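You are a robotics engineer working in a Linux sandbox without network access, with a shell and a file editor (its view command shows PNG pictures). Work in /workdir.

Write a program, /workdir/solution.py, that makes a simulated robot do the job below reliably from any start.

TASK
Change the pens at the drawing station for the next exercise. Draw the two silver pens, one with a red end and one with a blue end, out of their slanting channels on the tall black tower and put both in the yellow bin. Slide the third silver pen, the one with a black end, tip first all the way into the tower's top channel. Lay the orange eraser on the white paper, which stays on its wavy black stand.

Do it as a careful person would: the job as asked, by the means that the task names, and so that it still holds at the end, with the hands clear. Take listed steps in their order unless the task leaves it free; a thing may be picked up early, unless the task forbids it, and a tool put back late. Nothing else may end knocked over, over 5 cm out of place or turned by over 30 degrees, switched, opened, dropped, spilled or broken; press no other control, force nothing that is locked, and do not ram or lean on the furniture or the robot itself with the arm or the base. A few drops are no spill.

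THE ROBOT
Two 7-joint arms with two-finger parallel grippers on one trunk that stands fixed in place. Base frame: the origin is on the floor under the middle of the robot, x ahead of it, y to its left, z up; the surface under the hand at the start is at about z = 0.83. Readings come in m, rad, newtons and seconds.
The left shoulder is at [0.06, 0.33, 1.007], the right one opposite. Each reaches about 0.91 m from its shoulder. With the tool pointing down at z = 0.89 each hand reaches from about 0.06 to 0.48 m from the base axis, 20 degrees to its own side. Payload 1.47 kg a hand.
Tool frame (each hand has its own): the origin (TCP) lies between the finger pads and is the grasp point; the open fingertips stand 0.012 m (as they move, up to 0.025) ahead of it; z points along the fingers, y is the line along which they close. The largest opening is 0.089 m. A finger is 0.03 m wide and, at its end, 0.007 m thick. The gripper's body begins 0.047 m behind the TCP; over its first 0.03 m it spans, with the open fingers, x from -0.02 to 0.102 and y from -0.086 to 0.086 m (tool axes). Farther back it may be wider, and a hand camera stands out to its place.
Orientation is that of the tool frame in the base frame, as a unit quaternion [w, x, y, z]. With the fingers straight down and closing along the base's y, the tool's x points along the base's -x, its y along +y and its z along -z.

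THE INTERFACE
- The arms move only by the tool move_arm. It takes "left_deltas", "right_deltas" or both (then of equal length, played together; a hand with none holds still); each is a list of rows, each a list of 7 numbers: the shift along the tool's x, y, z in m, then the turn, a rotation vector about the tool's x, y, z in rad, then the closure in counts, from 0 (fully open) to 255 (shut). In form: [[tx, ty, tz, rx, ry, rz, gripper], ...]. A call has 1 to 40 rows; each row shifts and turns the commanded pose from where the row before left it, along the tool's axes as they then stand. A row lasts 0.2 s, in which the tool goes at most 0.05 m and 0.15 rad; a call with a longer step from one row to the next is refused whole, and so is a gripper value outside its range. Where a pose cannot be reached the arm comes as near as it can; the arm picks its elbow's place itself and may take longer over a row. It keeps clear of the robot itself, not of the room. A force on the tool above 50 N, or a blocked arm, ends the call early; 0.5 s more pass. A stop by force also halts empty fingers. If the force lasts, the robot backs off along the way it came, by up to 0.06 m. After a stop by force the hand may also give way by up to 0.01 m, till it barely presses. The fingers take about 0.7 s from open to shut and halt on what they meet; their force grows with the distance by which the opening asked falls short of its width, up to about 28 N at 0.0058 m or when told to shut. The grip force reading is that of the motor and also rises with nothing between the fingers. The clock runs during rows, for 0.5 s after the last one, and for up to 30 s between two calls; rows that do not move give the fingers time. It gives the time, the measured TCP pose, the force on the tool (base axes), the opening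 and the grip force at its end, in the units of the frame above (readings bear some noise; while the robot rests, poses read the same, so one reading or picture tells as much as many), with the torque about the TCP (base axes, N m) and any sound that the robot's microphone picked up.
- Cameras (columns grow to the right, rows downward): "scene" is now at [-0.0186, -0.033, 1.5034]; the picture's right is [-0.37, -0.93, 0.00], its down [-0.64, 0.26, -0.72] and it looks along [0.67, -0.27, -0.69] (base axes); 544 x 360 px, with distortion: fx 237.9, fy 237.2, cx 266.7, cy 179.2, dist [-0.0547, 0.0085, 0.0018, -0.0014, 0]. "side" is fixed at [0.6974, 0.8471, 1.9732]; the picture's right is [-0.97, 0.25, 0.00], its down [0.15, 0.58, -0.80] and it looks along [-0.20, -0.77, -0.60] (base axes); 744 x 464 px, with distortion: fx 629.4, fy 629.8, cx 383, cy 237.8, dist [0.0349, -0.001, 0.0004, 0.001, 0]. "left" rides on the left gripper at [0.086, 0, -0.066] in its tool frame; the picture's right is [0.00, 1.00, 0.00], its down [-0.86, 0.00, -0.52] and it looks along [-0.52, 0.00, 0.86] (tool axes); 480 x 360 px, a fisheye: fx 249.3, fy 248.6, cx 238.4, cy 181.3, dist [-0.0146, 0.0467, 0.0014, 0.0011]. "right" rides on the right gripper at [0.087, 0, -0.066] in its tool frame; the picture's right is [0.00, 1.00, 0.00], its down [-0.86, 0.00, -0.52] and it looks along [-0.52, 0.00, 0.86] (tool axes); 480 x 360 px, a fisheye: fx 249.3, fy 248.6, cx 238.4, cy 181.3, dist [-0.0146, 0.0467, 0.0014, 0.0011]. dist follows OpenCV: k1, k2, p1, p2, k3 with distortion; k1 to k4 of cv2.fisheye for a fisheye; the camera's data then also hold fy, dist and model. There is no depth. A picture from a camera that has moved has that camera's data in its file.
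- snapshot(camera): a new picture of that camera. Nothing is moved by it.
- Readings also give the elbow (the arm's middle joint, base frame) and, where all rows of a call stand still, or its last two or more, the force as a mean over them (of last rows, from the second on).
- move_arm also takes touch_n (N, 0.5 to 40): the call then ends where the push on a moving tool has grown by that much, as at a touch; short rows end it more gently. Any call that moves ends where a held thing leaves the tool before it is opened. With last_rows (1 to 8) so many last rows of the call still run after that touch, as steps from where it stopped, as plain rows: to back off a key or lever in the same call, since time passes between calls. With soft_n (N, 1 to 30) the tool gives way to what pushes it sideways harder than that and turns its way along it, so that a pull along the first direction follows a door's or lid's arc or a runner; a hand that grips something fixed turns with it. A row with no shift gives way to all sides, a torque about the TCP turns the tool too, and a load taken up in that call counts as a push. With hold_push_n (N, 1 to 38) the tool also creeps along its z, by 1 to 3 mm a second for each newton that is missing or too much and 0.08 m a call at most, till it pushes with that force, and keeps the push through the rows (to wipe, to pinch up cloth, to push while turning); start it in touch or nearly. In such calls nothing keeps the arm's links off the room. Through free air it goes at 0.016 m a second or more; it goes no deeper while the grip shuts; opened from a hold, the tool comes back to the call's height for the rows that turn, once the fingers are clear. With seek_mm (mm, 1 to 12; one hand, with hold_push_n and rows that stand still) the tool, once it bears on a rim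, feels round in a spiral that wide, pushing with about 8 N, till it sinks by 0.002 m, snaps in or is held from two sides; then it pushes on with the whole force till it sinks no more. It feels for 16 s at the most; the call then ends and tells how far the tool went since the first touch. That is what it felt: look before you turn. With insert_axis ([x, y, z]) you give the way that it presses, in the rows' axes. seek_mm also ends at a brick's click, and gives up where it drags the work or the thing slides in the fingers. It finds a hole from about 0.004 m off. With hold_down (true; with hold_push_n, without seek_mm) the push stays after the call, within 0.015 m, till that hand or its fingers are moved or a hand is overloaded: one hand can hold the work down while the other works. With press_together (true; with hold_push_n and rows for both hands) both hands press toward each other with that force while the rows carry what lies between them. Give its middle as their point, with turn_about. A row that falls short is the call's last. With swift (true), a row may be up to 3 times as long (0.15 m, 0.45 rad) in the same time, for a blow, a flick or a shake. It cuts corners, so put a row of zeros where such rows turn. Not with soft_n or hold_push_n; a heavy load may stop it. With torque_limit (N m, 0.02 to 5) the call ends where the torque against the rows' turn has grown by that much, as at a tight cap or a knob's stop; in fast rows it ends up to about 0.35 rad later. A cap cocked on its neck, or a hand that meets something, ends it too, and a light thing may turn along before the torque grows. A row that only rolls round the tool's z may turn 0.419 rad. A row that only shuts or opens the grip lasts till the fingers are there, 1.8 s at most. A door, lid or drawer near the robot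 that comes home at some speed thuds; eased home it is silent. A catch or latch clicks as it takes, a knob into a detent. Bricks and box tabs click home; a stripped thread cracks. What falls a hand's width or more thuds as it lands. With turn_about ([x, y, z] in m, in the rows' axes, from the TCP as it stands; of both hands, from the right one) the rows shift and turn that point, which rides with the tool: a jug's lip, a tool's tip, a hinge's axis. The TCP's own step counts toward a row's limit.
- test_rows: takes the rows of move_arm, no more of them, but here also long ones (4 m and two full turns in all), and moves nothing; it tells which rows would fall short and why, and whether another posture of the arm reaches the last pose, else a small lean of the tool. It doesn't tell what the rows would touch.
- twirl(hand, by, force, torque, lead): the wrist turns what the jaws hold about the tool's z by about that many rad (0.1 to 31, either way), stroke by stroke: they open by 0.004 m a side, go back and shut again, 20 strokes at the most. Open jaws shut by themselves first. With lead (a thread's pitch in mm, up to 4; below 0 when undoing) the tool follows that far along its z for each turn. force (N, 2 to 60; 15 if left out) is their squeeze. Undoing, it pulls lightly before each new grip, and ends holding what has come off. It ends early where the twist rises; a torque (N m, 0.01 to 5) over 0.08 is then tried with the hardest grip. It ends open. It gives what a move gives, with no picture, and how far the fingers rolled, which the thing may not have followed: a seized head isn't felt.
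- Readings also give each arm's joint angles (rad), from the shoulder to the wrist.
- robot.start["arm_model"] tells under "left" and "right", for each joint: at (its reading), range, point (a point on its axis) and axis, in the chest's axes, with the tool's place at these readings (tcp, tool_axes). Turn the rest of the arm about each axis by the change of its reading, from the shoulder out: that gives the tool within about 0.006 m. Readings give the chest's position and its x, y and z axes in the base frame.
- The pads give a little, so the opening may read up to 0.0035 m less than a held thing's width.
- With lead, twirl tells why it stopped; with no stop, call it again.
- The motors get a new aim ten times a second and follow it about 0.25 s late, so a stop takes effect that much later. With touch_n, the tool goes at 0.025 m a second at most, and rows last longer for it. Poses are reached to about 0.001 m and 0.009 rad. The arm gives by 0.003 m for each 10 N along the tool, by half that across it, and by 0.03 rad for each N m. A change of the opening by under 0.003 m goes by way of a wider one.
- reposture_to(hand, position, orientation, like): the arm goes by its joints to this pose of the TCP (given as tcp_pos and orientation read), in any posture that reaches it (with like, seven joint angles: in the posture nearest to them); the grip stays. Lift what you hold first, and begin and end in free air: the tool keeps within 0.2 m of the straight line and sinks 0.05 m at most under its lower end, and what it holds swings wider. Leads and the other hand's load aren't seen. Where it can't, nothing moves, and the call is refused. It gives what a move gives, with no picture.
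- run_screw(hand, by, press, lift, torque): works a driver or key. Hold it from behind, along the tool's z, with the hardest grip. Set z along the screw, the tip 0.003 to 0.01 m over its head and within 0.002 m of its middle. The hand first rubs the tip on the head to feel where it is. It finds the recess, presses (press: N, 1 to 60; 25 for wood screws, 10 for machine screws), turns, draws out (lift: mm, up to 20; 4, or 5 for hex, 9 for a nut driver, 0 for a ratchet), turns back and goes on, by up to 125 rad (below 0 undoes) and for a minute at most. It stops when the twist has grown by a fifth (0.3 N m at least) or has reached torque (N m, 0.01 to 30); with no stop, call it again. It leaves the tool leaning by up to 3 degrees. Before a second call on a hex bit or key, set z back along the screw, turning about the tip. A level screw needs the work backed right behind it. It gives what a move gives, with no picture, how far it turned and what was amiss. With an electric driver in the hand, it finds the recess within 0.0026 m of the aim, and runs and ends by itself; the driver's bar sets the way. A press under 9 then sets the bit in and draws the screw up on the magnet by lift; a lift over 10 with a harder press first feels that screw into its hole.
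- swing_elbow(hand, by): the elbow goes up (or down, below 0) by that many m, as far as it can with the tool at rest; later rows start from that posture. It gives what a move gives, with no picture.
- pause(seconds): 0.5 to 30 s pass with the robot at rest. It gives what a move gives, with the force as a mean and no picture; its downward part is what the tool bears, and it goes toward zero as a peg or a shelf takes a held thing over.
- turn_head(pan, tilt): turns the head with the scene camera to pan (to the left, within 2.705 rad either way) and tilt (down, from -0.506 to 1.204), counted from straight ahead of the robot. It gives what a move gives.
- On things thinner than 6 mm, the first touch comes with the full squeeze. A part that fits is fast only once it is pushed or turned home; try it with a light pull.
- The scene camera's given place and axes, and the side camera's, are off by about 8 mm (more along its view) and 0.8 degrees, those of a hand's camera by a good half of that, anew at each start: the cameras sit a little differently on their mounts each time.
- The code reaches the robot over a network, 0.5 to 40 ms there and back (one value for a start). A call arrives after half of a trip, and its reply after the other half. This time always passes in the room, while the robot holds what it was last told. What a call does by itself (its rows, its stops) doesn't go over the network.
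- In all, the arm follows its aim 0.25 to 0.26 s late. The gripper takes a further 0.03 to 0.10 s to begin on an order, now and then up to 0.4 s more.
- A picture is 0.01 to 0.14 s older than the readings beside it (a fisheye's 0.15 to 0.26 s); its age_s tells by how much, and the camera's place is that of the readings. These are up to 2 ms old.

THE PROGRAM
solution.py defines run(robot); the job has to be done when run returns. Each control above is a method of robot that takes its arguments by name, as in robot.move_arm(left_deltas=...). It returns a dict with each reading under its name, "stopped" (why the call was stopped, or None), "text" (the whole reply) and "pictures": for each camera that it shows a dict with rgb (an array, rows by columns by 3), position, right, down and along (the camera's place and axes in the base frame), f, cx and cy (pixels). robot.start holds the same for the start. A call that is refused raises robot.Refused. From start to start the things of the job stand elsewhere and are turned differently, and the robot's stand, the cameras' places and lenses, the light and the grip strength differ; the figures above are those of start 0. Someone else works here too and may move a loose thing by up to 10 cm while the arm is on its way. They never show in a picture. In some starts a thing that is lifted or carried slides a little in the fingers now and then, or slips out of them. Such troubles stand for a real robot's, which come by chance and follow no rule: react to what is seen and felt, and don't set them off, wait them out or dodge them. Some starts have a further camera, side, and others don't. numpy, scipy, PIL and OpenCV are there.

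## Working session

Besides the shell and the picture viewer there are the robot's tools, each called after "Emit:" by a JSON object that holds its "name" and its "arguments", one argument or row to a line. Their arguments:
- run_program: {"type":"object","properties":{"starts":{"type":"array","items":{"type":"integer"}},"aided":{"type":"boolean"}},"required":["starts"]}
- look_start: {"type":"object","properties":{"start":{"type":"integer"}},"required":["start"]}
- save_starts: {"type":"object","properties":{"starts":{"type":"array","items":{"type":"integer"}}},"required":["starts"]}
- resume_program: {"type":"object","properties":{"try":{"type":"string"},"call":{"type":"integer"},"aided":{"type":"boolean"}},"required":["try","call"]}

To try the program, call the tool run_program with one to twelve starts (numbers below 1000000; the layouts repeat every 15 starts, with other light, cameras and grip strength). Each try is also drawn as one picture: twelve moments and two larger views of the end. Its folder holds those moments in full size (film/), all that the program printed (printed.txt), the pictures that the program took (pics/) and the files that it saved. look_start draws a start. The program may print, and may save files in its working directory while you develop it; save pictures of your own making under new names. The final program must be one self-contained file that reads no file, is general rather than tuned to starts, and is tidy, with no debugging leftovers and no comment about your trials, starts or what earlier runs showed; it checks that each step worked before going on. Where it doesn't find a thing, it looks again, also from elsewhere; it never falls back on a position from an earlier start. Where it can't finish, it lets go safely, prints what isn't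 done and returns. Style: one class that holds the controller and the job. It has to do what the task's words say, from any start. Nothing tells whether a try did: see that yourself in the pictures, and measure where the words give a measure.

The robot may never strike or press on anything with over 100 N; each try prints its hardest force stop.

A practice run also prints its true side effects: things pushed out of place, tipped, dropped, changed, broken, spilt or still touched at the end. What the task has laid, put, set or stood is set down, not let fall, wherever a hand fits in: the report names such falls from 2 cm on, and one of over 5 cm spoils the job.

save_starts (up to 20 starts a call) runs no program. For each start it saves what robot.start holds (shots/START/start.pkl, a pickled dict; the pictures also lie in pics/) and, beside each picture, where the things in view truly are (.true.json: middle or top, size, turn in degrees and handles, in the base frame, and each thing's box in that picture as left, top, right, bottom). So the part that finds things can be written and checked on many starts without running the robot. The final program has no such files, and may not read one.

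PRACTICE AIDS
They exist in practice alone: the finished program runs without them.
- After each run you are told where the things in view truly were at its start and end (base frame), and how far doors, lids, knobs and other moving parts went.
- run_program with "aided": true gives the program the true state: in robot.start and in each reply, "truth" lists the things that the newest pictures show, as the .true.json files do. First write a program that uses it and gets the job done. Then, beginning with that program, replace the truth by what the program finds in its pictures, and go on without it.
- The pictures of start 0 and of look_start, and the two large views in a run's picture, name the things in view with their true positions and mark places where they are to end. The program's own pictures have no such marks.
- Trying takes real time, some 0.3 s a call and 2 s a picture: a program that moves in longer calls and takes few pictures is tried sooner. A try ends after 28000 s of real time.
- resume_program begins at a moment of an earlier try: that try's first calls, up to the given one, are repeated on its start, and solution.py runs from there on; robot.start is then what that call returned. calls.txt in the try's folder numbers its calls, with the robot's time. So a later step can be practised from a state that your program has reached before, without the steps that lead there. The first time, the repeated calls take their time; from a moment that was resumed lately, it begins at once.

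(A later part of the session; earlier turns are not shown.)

View /tmp/m_scene0.png

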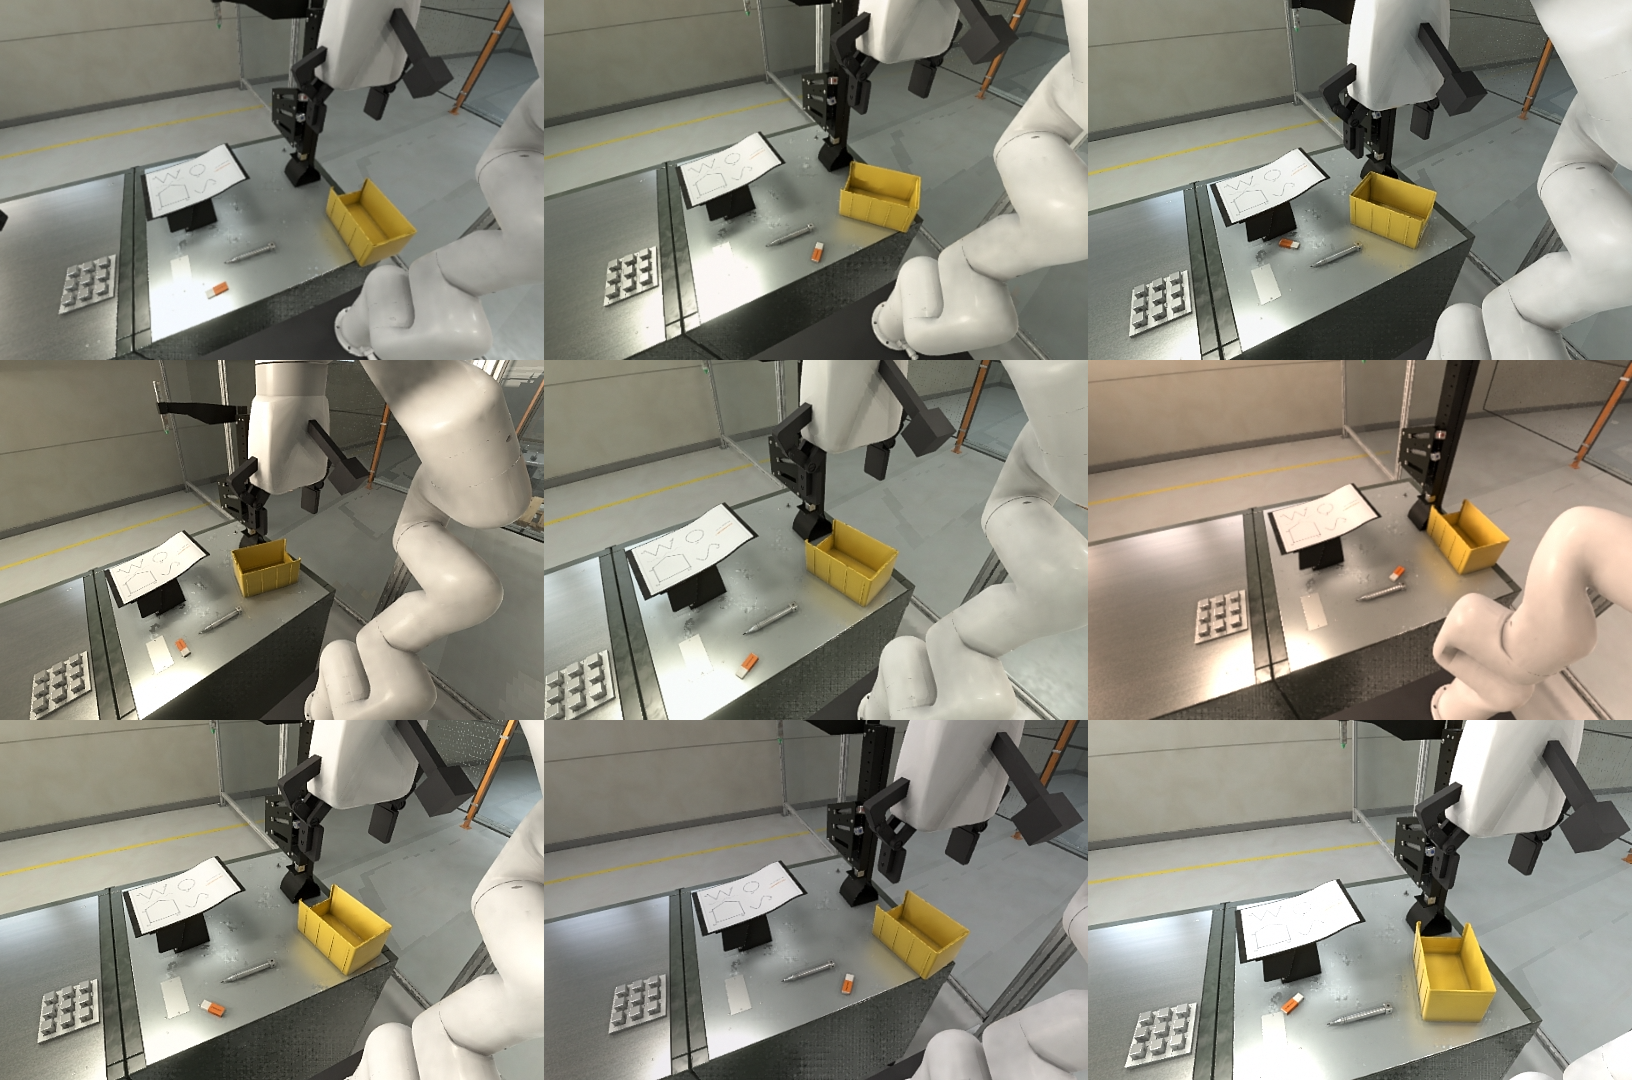

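```bash
cd /workdir; python3 -c "
from PIL import Image
import json
M=Image.new('RGB',(1600,1200))
for k,i in enumerate([0,1,2,3,5,8,9,10]):
    im=Image.open(f'shots/{i}/pics/000_side.png')
    t=[t for t in json.load(open(f'shots/{i}/pics/000_side.true.json'))['things'] if t['name'].startswith('red')]
    print(i,json.load(open(f'shots/{i}/pics/000_side.json'))['position'],t)
    if not t or 'box' not in t[0]: continue
    b=t[0]['box'];cx=(b[0]+b[2])//2;cy=(b[1]+b[3])//2
    M.paste(im.crop((cx-66,cy-90,cx+67,cy+110)).resize((400,600),Image.LANCZOS),((k%4)*400,(k//4)*600))
M.save('/tmp/a.png')
"
```

```text
0 [0.6974, 0.8471, 1.9732] [{'name': 'red plotting pen', 'centre': [0.625, -0.365, 1.187], 'size': [0.02, 0.02, 0.165], 'yaw': -29.0, 'tilt': 69, 'foot_top_z': [1.146, 1.228], 'box': [242, 178, 305, 212]}]
1 [0.7598, 0.4171, 1.8826] [{'name': 'red plotting pen', 'centre': [0.675, -0.415, 1.187], 'size': [0.02, 0.02, 0.165], 'yaw': -29.0, 'tilt': 69, 'foot_top_z': [1.146, 1.228], 'box': [235, 171, 308, 219]}]
2 [0.579, 0.688, 1.7336] [{'name': 'red plotting pen', 'centre': [0.725, -0.515, 1.187], 'size': [0.02, 0.02, 0.165], 'yaw': -29.0, 'tilt': 69, 'foot_top_z': [1.146, 1.228], 'box': [238, 158, 294, 186]}]
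3 [0.7767, 0.8204, 2.0626] [{'name': 'red plotting pen', 'centre': [0.725, -0.465, 1.187], 'size': [0.02, 0.02, 0.165], 'yaw': -29.0, 'tilt': 69, 'foot_top_z': [1.146, 1.228], 'box': [257, 150, 315, 182]}]
5 [0.9868, 0.3182, 1.8674] [{'name': 'red plotting pen', 'centre': [0.675, -0.515, 1.187], 'size': [0.02, 0.02, 0.165], 'yaw': -29.0, 'tilt': 69, 'foot_top_z': [1.146, 1.228], 'box': [153, 208, 211, 268]}]
8 [0.8513, 0.5734, 2.2388] [{'name': 'red plotting pen', 'centre': [0.675, -0.415, 1.187], 'size': [0.02, 0.02, 0.165], 'yaw': -29.0, 'tilt': 69, 'foot_top_z': [1.146, 1.228], 'box': [224, 167, 276, 210]}]
9 [1.1642, 0.052, 1.8462] [{'name': 'red plotting pen', 'centre': [0.725, -0.365, 1.187], 'size': [0.02, 0.02, 0.165], 'yaw': -29.0, 'tilt': 69, 'foot_top_z': [1.146, 1.228], 'box': [190, 240, 211, 258]}]
10 [0.7128, 0.5199, 1.8168] [{'name': 'red plotting pen', 'centre': [0.675, -0.415, 1.187], 'size': [0.02, 0.02, 0.165], 'yaw': -29.0, 'tilt': 69, 'foot_top_z': [1.146, 1.228], 'box': [204, 164, 269, 207]}]
```

View /tmp/a.png

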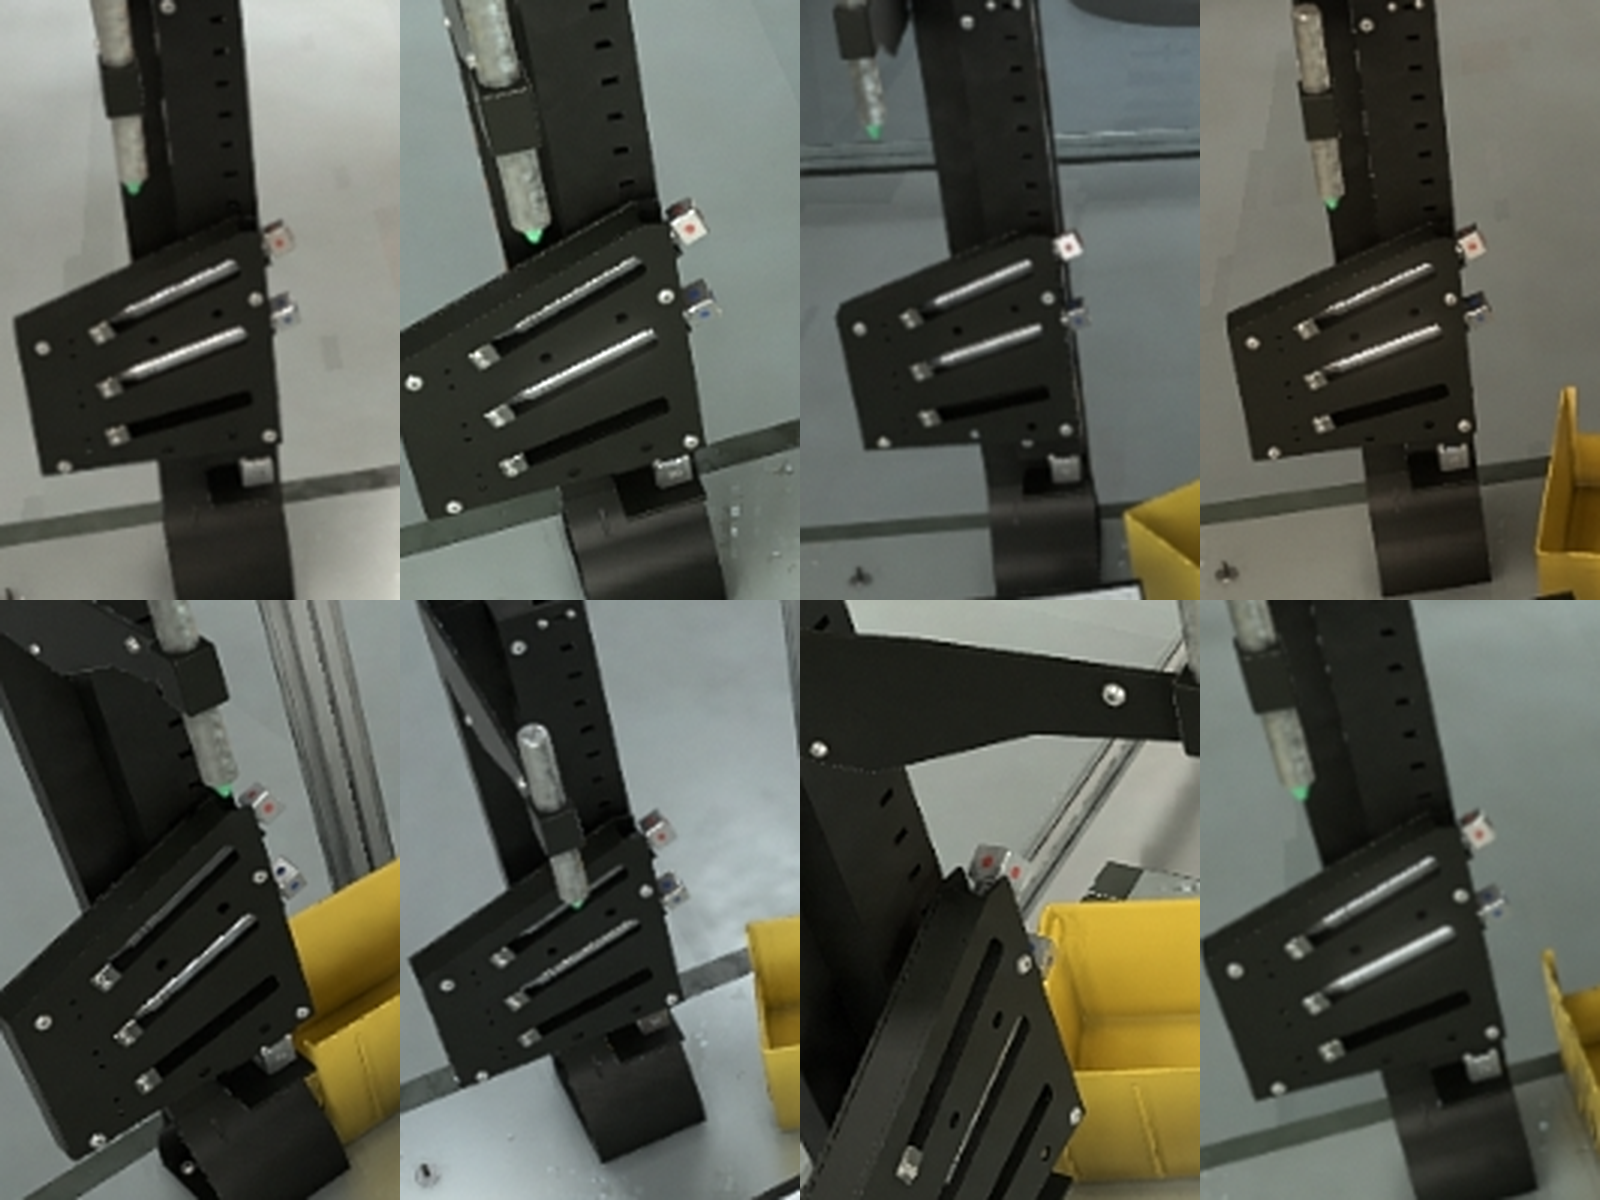

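```bash
mkdir -p /workdir/dev; cd /workdir/dev; cat > kin.py <<'EOF'
import numpy as np, pickle
from scipy.spatial.transform import Rotation as Rot
S=pickle.load(open('/workdir/shots/0/start.pkl','rb'))
CH=np.array([0,0,1.007])
def fk(hand,q,full=False):
    m=S['arm_model'][hand]
    R=np.eye(3);t=np.zeros(3);P=[];A=[]
    for i in range(7):
        a=np.array(m['axis'][i]);a/=np.linalg.norm(a);p=np.array(m['point'][i])
        P.append(R@p+t+CH);A.append(R@a)
        Ri=Rot.from_rotvec(a*(q[i]-m['at'][i])).as_matrix()
        t=R@(p-Ri@p)+t;R=R@Ri
    pos=R@np.array(m['tcp'])+t+CH;Rt=R@np.array(m['tool_axes']).T
    return (pos,Rt,np.array(P),np.array(A)) if full else (pos,Rt)
def ik(hand,pos,R,q0,it=100):
    rng=np.array(S['arm_model'][hand]['range']);q=np.array(q0,float)
    for k in range(it):
        p,Rt,P,A=fk(hand,q,True)
        e=np.r_[pos-p,0.3*Rot.from_matrix(R@Rt.T).as_rotvec()]
        if np.linalg.norm(e)<2e-4: break
        J=np.vstack([np.cross(A,p-P).T,0.3*A.T])
        dq=J.T@np.linalg.solve(J@J.T+1e-3*np.eye(6),e)
        dq*=min(1,0.3/np.abs(dq).max())
        q=np.clip(q+dq,rng[:,0]+.02,rng[:,1]-.02)
    return q,np.linalg.norm(e)
def frame(z,x):
    z=np.array(z,float);z/=np.linalg.norm(z);x=np.array(x,float);x=x-z*(x@z);x/=np.linalg.norm(x)
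    return np.c_[x,np.cross(z,x),z]
if __name__=='__main__':
    np.set_printoptions(precision=2,suppress=True,linewidth=150)
    rs=np.random.RandomState(0)
    for pos in [(0.55,-0.365,1.21),(0.38,-0.365,1.27),(0.65,-0.515,1.21)]:
      for th in [21,50]:
        for up in [-1,1]:
            t=np.radians(th);R=frame([np.cos(t),0,-np.sin(t)],[0,0,up])
            print(pos,th,'cam up' if up>0 else 'cam down')
            q,e=ik('right',np.array(pos),R,S['arm_model']['right']['at']);print('   near',q,round(e,4),fk('right',q,True)[2][3])
            for k in range(3):
                q,e=ik('right',np.array(pos),R,rs.uniform(-2,2,7)*[1,.5,1,0,1,0,1]+[0,0,0,1,0,1,0])
                if e<1e-3: print('       ',q,fk('right',q,True)[2][3])
EOF
python3 kin.py
```

```text
(0.55, -0.365, 1.21) 21 cam down
   near [ 0.9  -0.87 -0.81  2.36 -1.46  0.45 -2.19] 0.0001 [-0.04 -0.51  1.22]
        [ 0.25 -0.59 -0.38  2.48 -0.61  0.02 -2.75] [-0.05 -0.38  1.28]
        [ 0.1  -0.58 -0.16  2.52  0.01 -0.01  3.03] [-0.05 -0.35  1.28]
        [-2.44 -2.    0.46  2.47  2.47  2.07  2.51] [ 0.29 -0.16  0.93]
(0.55, -0.365, 1.21) 21 cam up
   near [-0.09 -0.56  0.11  2.47  0.72  0.04 -0.67] 0.0001 [-0.05 -0.31  1.28]
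        [ 1.37 -1.35 -0.84  2.37 -1.76  1.03  0.93] [ 0.04 -0.61  1.11]
        [ 0.09 -0.57 -0.15  2.51  0.04 -0.01 -0.13] [-0.05 -0.35  1.28]
        [-0.11 -0.56  0.12  2.46  0.74  0.04 -0.69] [-0.05 -0.31  1.28]
(0.55, -0.365, 1.21) 50 cam down
   near [ 1.04 -0.68 -0.76  2.02 -0.73  1.   -2.71] 0.0002 [ 0.01 -0.48  1.26]
        [ 1.9  -1.37 -0.66  1.94 -1.53  1.82 -2.39] [ 0.18 -0.58  1.1 ]
        [ 0.6  -0.51 -0.52  2.05 -0.36  0.85 -2.95] [-0.01 -0.41  1.29]
        [-0.04 -0.42 -0.04  2.06  0.05  0.81  3.03] [-0.01 -0.33  1.3 ]
(0.55, -0.365, 1.21) 50 cam up
   near [-0.07 -0.42 -0.02  2.06  0.07  0.81 -0.12] 0.0002 [-0.01 -0.33  1.3 ]
        [-2.11 -1.37  0.64  1.94  1.62  1.94 -0.88] [ 0.23 -0.11  1.11]
(0.38, -0.365, 1.27) 21 cam down
   near [ 0.96 -1.48 -0.34  2.53 -1.17  1.11 -2.41] 0.0 [-0.09 -0.58  1.08]
        [ 0.44 -1.32 -0.3   2.59 -0.71  0.7  -2.72] [-0.18 -0.46  1.13]
        [ 1.43 -1.62 -0.27  2.5  -1.41  1.55 -2.31] [ 0.03 -0.62  1.04]
        [ 2.45 -1.73  0.07  2.52 -1.93  2.47 -2.39] [ 0.29 -0.52  1.01]
(0.38, -0.365, 1.27) 21 cam up
   near [-0.38 -1.23  0.1   2.6   0.61  0.66 -0.55] 0.0 [-0.18 -0.23  1.15]
        [-0.16 -1.23 -0.01  2.62  0.28  0.57 -0.3 ] [-0.2  -0.29  1.15]
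        [ 1.65 -1.68 -0.2   2.5  -1.51  1.75  0.85] [ 0.09 -0.62  1.03]
        [ 0.31 -1.29 -0.25  2.61 -0.53  0.63  0.29] [-0.19 -0.42  1.14]
(0.38, -0.365, 1.27) 50 cam down
   near [ 0.97 -1.09 -0.35  2.1  -0.74  1.49 -2.61] 0.0 [-0.06 -0.54  1.19]
        [ 0.27 -0.93 -0.18  2.15 -0.23  1.22 -3.03] [-0.13 -0.39  1.22]
        [-1.18 -1.02  0.3   2.09  0.81  1.55  2.38] [-0.01 -0.12  1.2 ]
        [ 1.01 -1.1  -0.35  2.09 -0.77  1.51 -2.59] [-0.05 -0.54  1.18]
(0.38, -0.365, 1.27) 50 cam up
   near [-0.26 -0.89  0.03  2.15  0.18  1.21 -0.24] 0.0 [-0.13 -0.28  1.23]
        [-2.64  0.97  2.88  2.13 -0.4   1.27  0.26] [-0.12 -0.44  1.22]
        [-2.72  0.95  2.91  2.14 -0.35  1.25  0.21] [-0.13 -0.43  1.22]
(0.65, -0.515, 1.21) 21 cam down
   near [ 1.29 -0.9  -1.3   1.96 -1.34  0.37 -2.63] 0.0 [ 0.05 -0.56  1.2 ]
        [ 1.09 -0.5  -1.31  2.07 -0.4   0.05  3.03] [ 0.05 -0.47  1.27]
        [ 1.64 -0.39 -1.83  1.42 -3.03 -0.46 -0.52] [ 0.12 -0.45  1.27]
        [ 2.08 -2.   -0.5   2.01 -2.25  1.56 -2.88] [ 0.22 -0.57  0.93]
(0.65, -0.515, 1.21) 21 cam up
   near [ 0.65 -0.19 -0.86  2.    0.99  0.17 -1.2 ] 0.0001 [ 0.07 -0.38  1.3 ]
        [-0.99 -0.14  0.63  1.95  1.34  0.38 -1.38] [ 0.09 -0.31  1.3 ]
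        [-2.48 -1.53  0.89  2.04  2.41  1.72 -1.01] [ 0.32 -0.18  1.05]
(0.65, -0.515, 1.21) 50 cam down
   near [ 1.5  -0.67 -1.36  1.56 -0.73  1.01 -3.03] 0.0002 [ 0.1  -0.51  1.24]
        [ 2.26 -1.61 -0.42  1.54 -2.11  2.06 -2.9 ] [ 0.26 -0.54  1.04]
        [-1.68  0.14  1.4   1.6   0.1   0.85  2.77] [ 0.11 -0.38  1.3 ]
(0.65, -0.515, 1.21) 50 cam up
   near [ 0.34  0.04 -0.73  1.59  0.35  0.88 -0.52] 0.0002 [ 0.12 -0.35  1.3 ]
        [ 0.27  1.46 -2.51  1.55  2.29  2.16 -0.78] [ 0.34 -0.28  1.08]
        [-1.74  0.29  1.57  1.6  -0.16  0.85 -0.21] [ 0.1  -0.42  1.29]
        [ 1.44 -0.5  -1.46  1.59 -0.48  0.91 -0.03] [ 0.09 -0.47  1.27]
```

```bash
cd /workdir/dev; cat > base.py <<'EOF'
import numpy as np, pickle, cv2
from scipy.spatial.transform import Rotation as Rot
np.set_printoptions(precision=4,suppress=True,linewidth=160)
def frame(z,x):
    z=np.array(z,float);z/=np.linalg.norm(z);x=np.array(x,float);x=x-z*(x@z);x/=np.linalg.norm(x)
    return np.c_[x,np.cross(z,x),z]
def quat(R):
    q=Rot.from_matrix(R).as_quat();return [float(q[3]),float(q[0]),float(q[1]),float(q[2])]
def tilt(th,yaw=0,up=1):
    t=np.radians(th);y=np.radians(yaw)
    return Rot.from_euler('z',y).as_matrix()@frame([np.cos(t),0,-np.sin(t)],[up*np.sin(t),0,up*np.cos(t)])
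class B:
    def __init__(s,robot):
        s.r=robot;s.last=robot.start;s.grip={'left':0,'right':0};s.n=0
    def pose(s,h='right'):
        q=s.last[h+'_orientation'];return np.array(s.last[h+'_tcp_pos']),Rot.from_quat([q[1],q[2],q[3],q[0]]).as_matrix()
    def go(s,p,R=None,h='right',step=0.04,g=None,**kw):
        p0,R0=s.pose(h);R=R0 if R is None else R;p=np.array(p,float)
        if g is not None: s.grip[h]=g
        rv=Rot.from_matrix(R0.T@R).as_rotvec()
        n=int(max(1,np.ceil(np.linalg.norm(p-p0)/step),np.ceil(np.linalg.norm(rv)/0.14)))
        rows=[];Rk=R0
        for k in range(n):
            rows.append([*(Rk.T@(p-p0)/n),*(rv/n),s.grip[h]]);Rk=Rk@Rot.from_rotvec(rv/n).as_matrix()
        rows=[[float(v) for v in r] for r in rows]
        for k in range(0,n,40):
            s.last=s.r.move_arm(**{h+'_deltas':rows[k:k+40]},**kw)
            if s.last['stopped']: break
        p1,R1=s.pose(h)
        print('go',p,'err',p1-p,round(Rot.from_matrix(R1.T@R).magnitude(),4),s.last['stopped'],'F',s.last[h+'_wrist_force'],'w',s.last[h+'_gripper_width'],'q',s.last[h+'_joint angles'])
        return s.last
    def hand(s,g,h='right'):
        s.grip[h]=g;s.last=s.r.move_arm(**{h+'_deltas':[[0,0,0,0,0,0,g]]});print('grip',g,s.last[h+'_gripper_width'],s.last[h+'_finger_force'],s.last[h+'_wrist_force'],s.last['stopped'])
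    def rep(s,p,R,like=None,h='right'):
        kw={'like':like} if like else {}
        s.last=s.r.reposture_to(hand=h,position=[float(v) for v in p],orientation=quat(R),**kw)
        print('rep',s.pose(h)[0]-p,s.last[h+'_joint angles'],s.last['stopped'])
    def snap(s,cam,name):
        r=s.r.snapshot(camera=cam);p=r['pictures'][cam]
        pickle.dump({'pic':p,'read':s.last,'truth':r.get('truth')},open(f'{name}.pkl','wb'));return p
    def thing(s,name):
        for t in s.r.start['truth']:
            if t['name'].startswith(name): return t
EOF
cat > e1.py <<'EOF'
def run(robot):
    b=B(robot)
    print(type(robot.start['truth']))
    c=np.array([0.548,-0.365,1.2166])
    b.rep([0.36,-0.365,1.27],tilt(40),[-0.26,-0.89,0.03,2.15,0.18,1.21,-0.24])
    print(b.last['text'])
    r=robot.snapshot(camera='right');print(r['text'],r.keys())
    b.snap('right','a0');b.snap('scene','s0');b.snap('side','d0')
    r=b.go(c+[-0.10,0,0.0],tilt(10));print(r['text'],r['pictures'].keys())
    b.snap('right','a1')
    b.go(c+[-0.06,0,0.0],tilt(0));b.snap('right','a2');b.snap('side','d2')
    b.go(c+[-0.06,0,-0.06],tilt(0));b.snap('right','a3')
    b.go(c+[-0.07,0.07,-0.02],tilt(5,-40));b.snap('right','a4')
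    b.go(c+[-0.03,0.12,-0.02],tilt(5,-60));b.snap('right','a5')
    b.go(c+[-0.10,0.03,-0.02],tilt(5,0))
    b.go(c+[-0.08,-0.06,-0.02],tilt(5,30));b.snap('right','a6')
    b.go(c+[-0.08,0,0.06],tilt(30,0));b.snap('right','a7')
    b.go([0.35,-0.2,1.1],tilt(90,0))
    b.go([0.35,-0.112,0.93],tilt(90,0));b.snap('right','a8');b.snap('side','d8')
    robot.turn_head(pan=-0.5,tilt=0.4);b.snap('scene','s1')
    b.go([0.33,-0.112,0.88],tilt(80,0));b.snap('right','a9')
EOF
cat base.py e1.py > ../solution.py
```

```text
(no output)
```

Emit:
{"name": "run_program", "arguments": {
  "starts": [0],
  "aided": true
}}

```text
start 0: the program ran to its end; ended at 26 s after 29 calls; force stops 0; side effects: none; picture: runs/002_start0/film.png
truly, at the start (base frame, m): red plotting pen middle [0.625, -0.365, 1.187], turned -29.0 degrees; parts bin middle [0.296, -0.487, 0.892], turned 87.0 degrees; blue plotting pen middle [0.627, -0.362, 1.129], turned 35.0 degrees; black plotting pen middle [0.35, -0.112, 0.839], turned 90.0 degrees; top pen channel top [0.691, -0.363, 1.162], turned 0.0 degrees; eraser middle [0.279, 0.008, 0.836], turned 97.0 degrees; white paper middle [0.613, -0.01, 0.969]; aluminium cube middle [0.389, 0.347, 0.85], turned 91.0 degrees; aluminium cube middle [0.389, 0.305, 0.85], turned 90.0 degrees; aluminium cube middle [0.389, 0.389, 0.85], turned 89.0 degrees; aluminium cube middle [0.431, 0.347, 0.85], turned 91.0 degrees; aluminium cube middle [0.431, 0.305, 0.85], turned 89.0 degrees; aluminium cube middle [0.431, 0.389, 0.85], turned 89.0 degrees; aluminium cube middle [0.473, 0.347, 0.85], turned 90.0 degrees; aluminium cube middle [0.473, 0.305, 0.85], turned 89.0 degrees; silver cube tray middle [0.431, 0.347, 0.835],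 turned 90.0 degrees
truly, at the end (base frame, m): red plotting pen middle [0.625, -0.365, 1.187], turned -29.0 degrees; parts bin middle [0.296, -0.487, 0.892], turned 87.0 degrees; blue plotting pen middle [0.627, -0.362, 1.129], turned 35.0 degrees; black plotting pen middle [0.286, -0.139, 0.839], turned 91.0 degrees; top pen channel top [0.691, -0.363, 1.162], turned 0.0 degrees; eraser middle [0.279, 0.008, 0.836], turned 97.0 degrees; white paper middle [0.613, -0.01, 0.969]; aluminium cube middle [0.389, 0.347, 0.85], turned 91.0 degrees; aluminium cube middle [0.389, 0.305, 0.85], turned 90.0 degrees; aluminium cube middle [0.389, 0.389, 0.85], turned 89.0 degrees; aluminium cube middle [0.431, 0.347, 0.85], turned 91.0 degrees; aluminium cube middle [0.431, 0.305, 0.85], turned 89.0 degrees; aluminium cube middle [0.431, 0.389, 0.85], turned 89.0 degrees; aluminium cube middle [0.586, -0.402, 0.971], turned 90.0 degrees; aluminium cube middle [0.473, 0.347, 0.85], turned 90.0 degrees; aluminium cube middle [0.473, 0.305, 0.85], turned 89.0 degrees
truly, parts that move: reference pin slides from 0 (shut) to 35 (open) mm: 0 at the start, 0 to 0 on the way, 0 at the end
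0.0001] 0.0069 None F [0.0, 0.0, 0.1] w 0.0888 q [-0.527, -0.789, -0.075, 2.578, -1.618, -0.562, 1.445]
t: 8.3
left_tcp_pos: [0.3269, 0.33, 1.2296]
left_orientation: [0.001, 0.0, 1.0, 0.0]
left_wrist_force: [0.2, 0.3, -0.1]
left_wrist_torque: [0.02, 0.01, 0.01]
left_gripper_width: 0.0891
left_finger_force: 0.1
left_joint angles: [1.642, -0.955, -0.564, 1.681, -0.592, 2.241, -2.244]
left_elbow: [0.1044, 0.5396, 1.2174]
right_tcp_pos: [0.4479, -0.3638, 1.2167]
right_orientation: [-0.001, 0.768, 0.002, 0.641]
right_wrist_force: [0.0, 0.0, 0.1]
right_wrist_torque: [-0.02, 0.02, -0.01]
right_gripper_width: 0.0888
right_finger_force: 0.0
right_joint angles: [-0.527, -0.789, -0.075, 2.578, -1.618, -0.562, 1.445]
right_elbow: [-0.0932, -0.2466, 1.2497]
right joints allow a turn about the tool's z of: [1.571, -5.934]
chest position: [0.0, -0.0001, 1.0071]
chest axes: [[1.0, 0.0, 0.0001], [0.0, 1.0, 0.0], [-0.0001, 0.0, 1.0]]
head pan, tilt: [-0.377, 0.766] dict_keys([])
go [ 0.488  -0.365   1.2166] err [ 0.0002 -0.0015  0.0005] 0.0072 None F [0.2, -0.6, 0.8] w 0.0888 q [-0.66, -0.646, 0.173, 2.759, -0.773, -0.778, 0.73]
go [ 0.488  -0.365   1.1566] err [-0.0002 -0.0011  0.0009] 0.004 None F [-0.2, 0.0, 0.5] w 0.0888 q [-0.731, -0.529, 0.325, 2.896, -0.539, -0.972, 0.506]
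go [ 0.478  -0.295   1.1966] err [-0.0002  0.0009 -0.0015] 0.0049 None F [0.9, 0.2, 0.1] w 0.0888 q [-0.909, -1.386, 0.998, 2.627, 0.133, 0.284, 0.843]
go [ 0.518  -0.245   1.1966] err [0.0006 0.0006 0.    ] 0.0022 None F [-0.1, 0.5, -1.0] w 0.0888 q [-1.236, -1.484, 1.141, 2.131, 0.106, 0.843, 1.061]
go [ 0.448  -0.335   1.1966] err [-0.0002  0.0014  0.0019] 0.0063 None F [-0.2, -0.4, 0.7] w 0.0888 q [-0.066, -0.946, -0.037, 2.955, -0.234, -0.356, 0.178]
go [ 0.468  -0.425   1.1966] err [-0.0004  0.0013 -0.0006] 0.0066 None F [-0.2, -1.1, -0.1] w 0.0888 q [0.855, -1.529, -1.07, 2.611, -0.649, 0.326, -0.452]
go [ 0.468  -0.365   1.2766] err [ 0.0002 -0.0011 -0.0021] 0.0063 None F [-0.3, 0.5, 0.3] w 0.0888 q [0.407, -0.897, -0.333, 2.346, -0.513, 0.637, 0.297]
go [ 0.35 -0.2   1.1 ] err [ 0.0016 -0.0033 -0.0005] 0.0 None F [0.0, -0.1, -0.1] w 0.0888 q [0.548, -0.538, -0.098, 2.154, -0.051, 1.524, 0.466]
go [ 0.35  -0.112  0.93 ] err [-0.0007 -0.001  -0.001 ] 0.0049 None F [-0.7, -0.4, 0.1] w 0.0888 q [0.625, -0.316, 0.019, 2.475, 0.005, 0.986, 0.641]
go [ 0.33  -0.112  0.88 ] err [-0.0009  0.001   0.0007] 0.0033 None F [-0.4, 0.4, -0.4] w 0.0888 q [0.607, -0.382, 0.133, 2.724, -0.108, 0.668, 0.815]
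```

```bash
cd /workdir; ls runs/002_start0 runs/002_start0/pics; head -30 runs/002_start0/printed.txt | cut -c1-220; cat > dev/mont.py <<'EOF'
import sys,pickle,numpy as np,cv2
# usage: mont.py out scale gamma cols files...
out,sc,gam,cols=sys.argv[1],float(sys.argv[2]),float(sys.argv[3]),int(sys.argv[4])
ims=[]
for f in sys.argv[5:]:
    crop=None
    if ':' in f: f,c=f.split(':');crop=[int(v) for v in c.split(',')]
    im=pickle.load(open(f,'rb'))['pic']['rgb'] if f.endswith('pkl') else cv2.imread(f)[...,::-1]
    if crop: im=im[crop[1]:crop[3],crop[0]:crop[2]]
    im=(255*(im/255.)**gam).astype(np.uint8)
    im=cv2.resize(im,None,fx=sc,fy=sc,interpolation=cv2.INTER_CUBIC)
    im=np.ascontiguousarray(im);cv2.putText(im,f.split('/')[-1][:-4],(3,12),0,0.45,(255,255,0),1);ims.append(im)
h=max(i.shape[0] for i in ims);w=max(i.shape[1] for i in ims)
M=np.zeros((h*((len(ims)+cols-1)//cols),w*cols,3),np.uint8)
for k,i in enumerate(ims): M[k//cols*h:k//cols*h+i.shape[0],k%cols*w:k%cols*w+i.shape[1]]=i
cv2.imwrite(out,M[...,::-1])
EOF
cd runs/002_start0; python3 ../../dev/mont.py /tmp/a.png 1.6 0.6 2 a1.pkl a2.pkl a3.pkl a4.pkl a5.pkl a6.pkl
```

```text
runs/002_start0:
a0.pkl
a1.pkl
a2.pkl
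a3.pkl
a4.pkl
a5.pkl
a6.pkl
a7.pkl
a8.pkl
a9.pkl
calls.txt
d0.pkl
d2.pkl
d8.pkl
film
film.png
pics
printed.txt
s0.pkl
s1.pkl
solution.py

runs/002_start0/pics:
000_left.json
000_left.png
000_right.json
000_right.png
000_scene.json
000_scene.png
000_side.json
000_side.png
003_right.json
003_right.png
004_right.json
004_right.png
005_scene.json
005_scene.png
006_side.json
006_side.png
008_right.json
008_right.png
010_right.json
010_right.png
011_side.json
011_side.png
013_right.json
013_right.png
016_right.json
016_right.png
018_right.json
018_right.png
022_right.json
022_right.png
024_right.json
024_right.png
028_right.json
028_right.png
029_side.json
029_side.png
031_scene.json
031_scene.png
033_right.json
033_right.png
<class 'list'>
rep [-0.0004 -0.0003 -0.0002] [-1.03, -0.634, 0.195, 1.822, -2.396, -1.318, 2.358] None
t: 6.8
left_tcp_pos: [0.327, 0.3301, 1.2296]
left_orientation: [0.001, 0.0, 1.0, 0.0]
left_wrist_force: [1.3, -0.3, 0.5]
left_wrist_torque: [0.02, 0.0, -0.01]
left_gripper_width: 0.0891
left_finger_force: 0.1
left_joint angles: [1.642, -0.955, -0.564, 1.681, -0.592, 2.241, -2.244]
left_elbow: [0.1044, 0.5396, 1.2174]
right_tcp_pos: [0.3596, -0.3653, 1.2698]
right_orientation: [-0.001, 0.906, -0.001, 0.423]
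right_wrist_force: [0.8, 0.7, -1.5]
right_wrist_torque: [-0.01, 0.01, 0.0]
right_gripper_width: 0.0888
right_finger_force: 0.0
right_joint angles: [-1.03, -0.634, 0.195, 1.822, -2.396, -1.318, 2.358]
right_elbow: [0.0028, -0.2103, 1.2734]
chest position: [0.0001, -0.0001, 1.0071]
chest axes: [[1.0, 0.0, 0.0], [0.0, 1.0, 0.0], [0.0, 0.0, 1.0]]
head pan, tilt: [-0.377, 0.766]
taken dict_keys(['stopped', 'text', 'taken', 'truth', 'pictures'])
go [ 0.448  -0.365   1.2166] err [-0.0001  0.0012  0.0001] 0.0069 None F [0.0, 0.0, 0.1] w 0.0888 q [-0.527, -0.789, -0.075, 2.578, -1.618, -0.562, 1.445]
t: 8.3
left_tcp_pos: [0.3269, 0.33, 1.2296]
left_orientation: [0.001, 0.0, 1.0, 0.0]
left_wrist_force: [0.2, 0.3, -0.1]
left_wrist_torque: [0.02, 0.01, 0.01]
left_gripper_width: 0.0891
```

View /tmp/a.png

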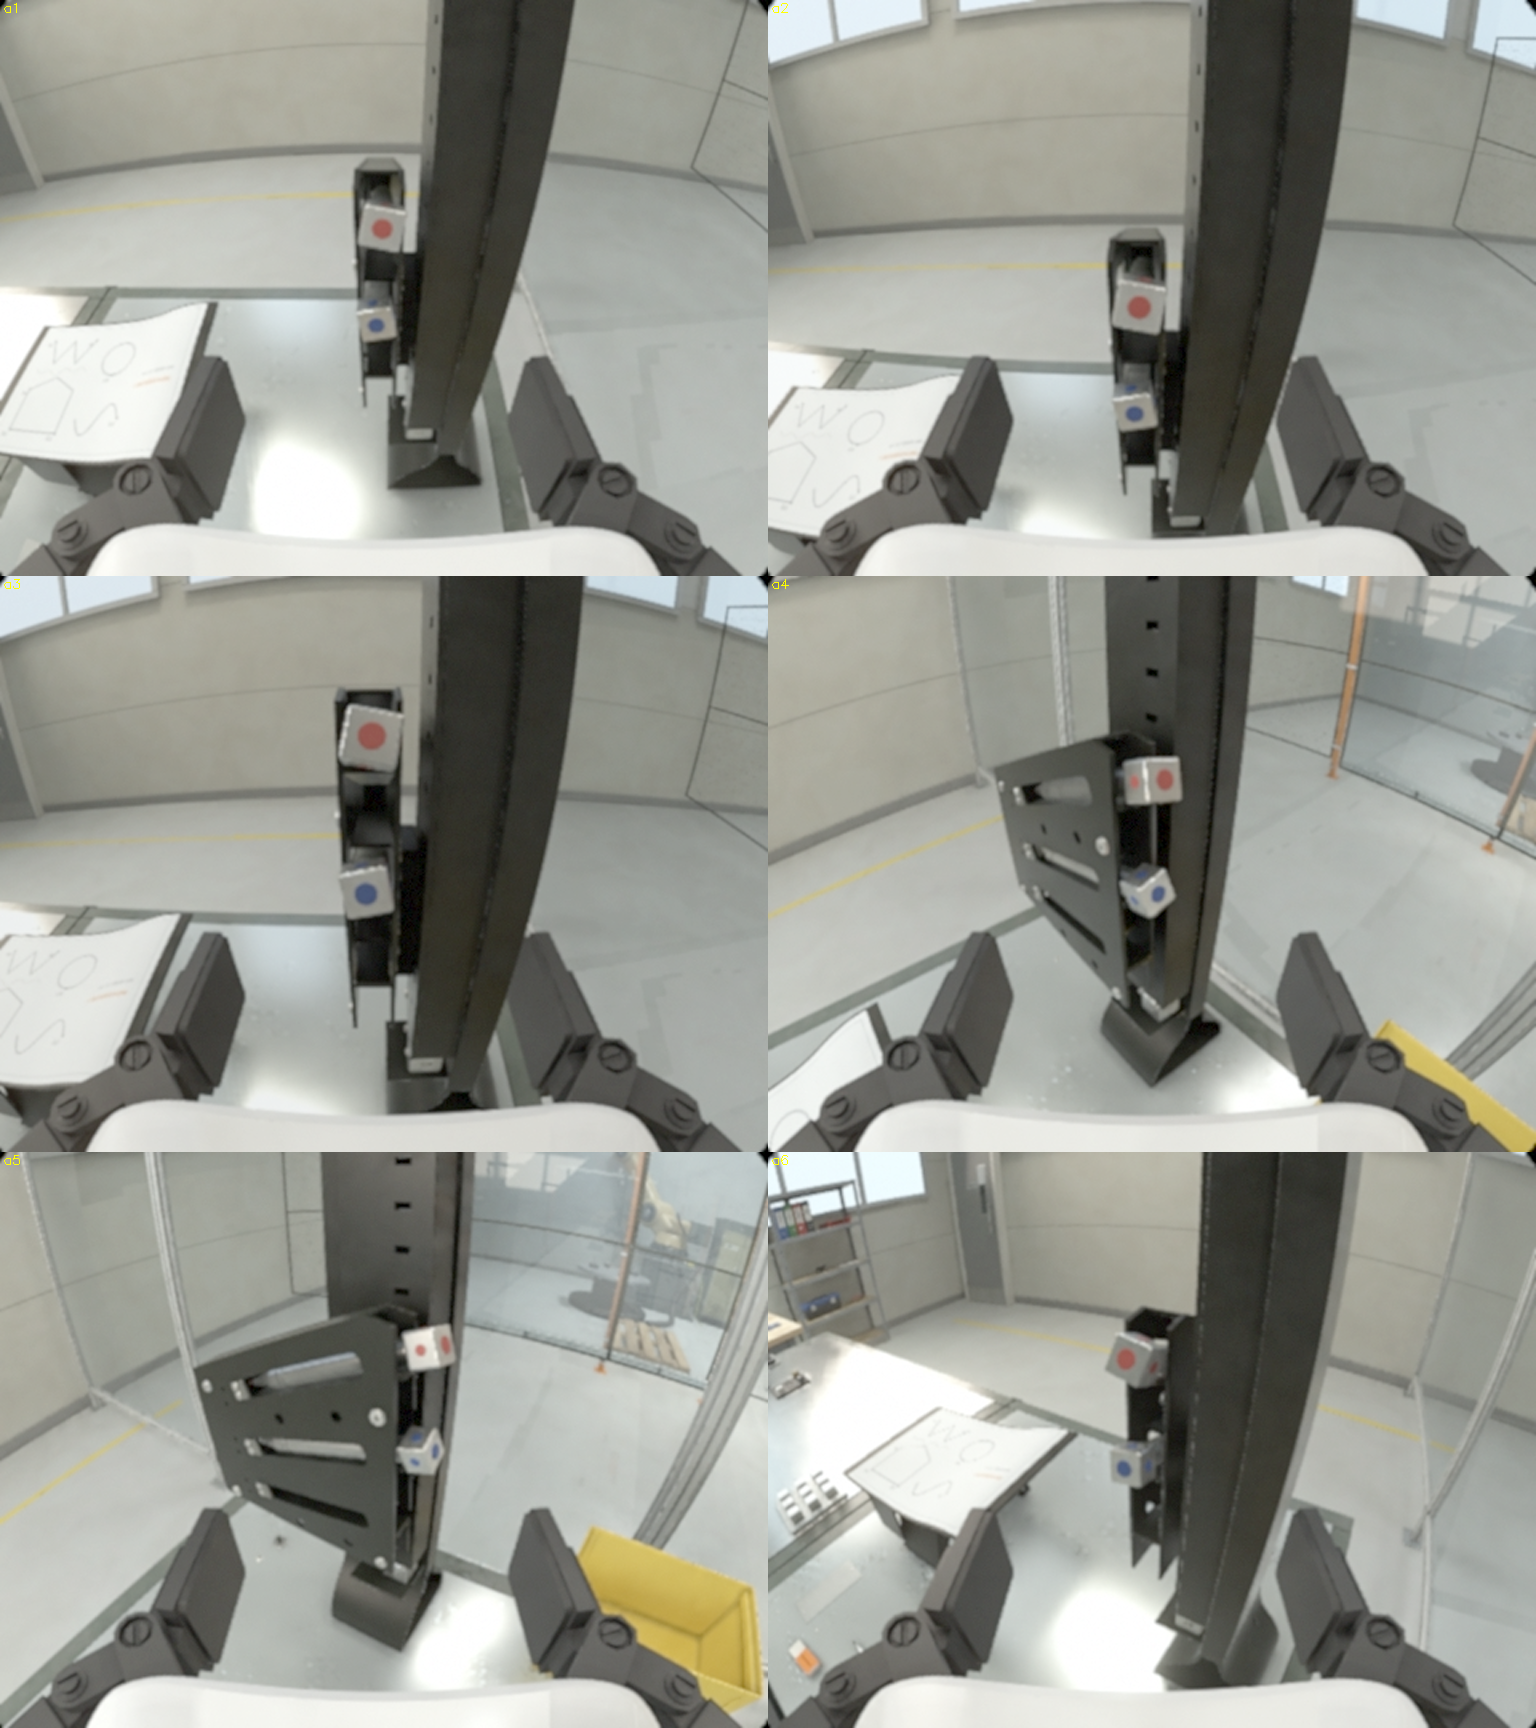

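```bash
cd /workdir/runs/002_start0; python3 ../../dev/mont.py /tmp/a.png 1.3 0.7 2 a7.pkl a8.pkl a9.pkl s1.pkl d2.pkl:150,40,630,400 d8.pkl:250,104,730,464
```

```text
(no output)
```

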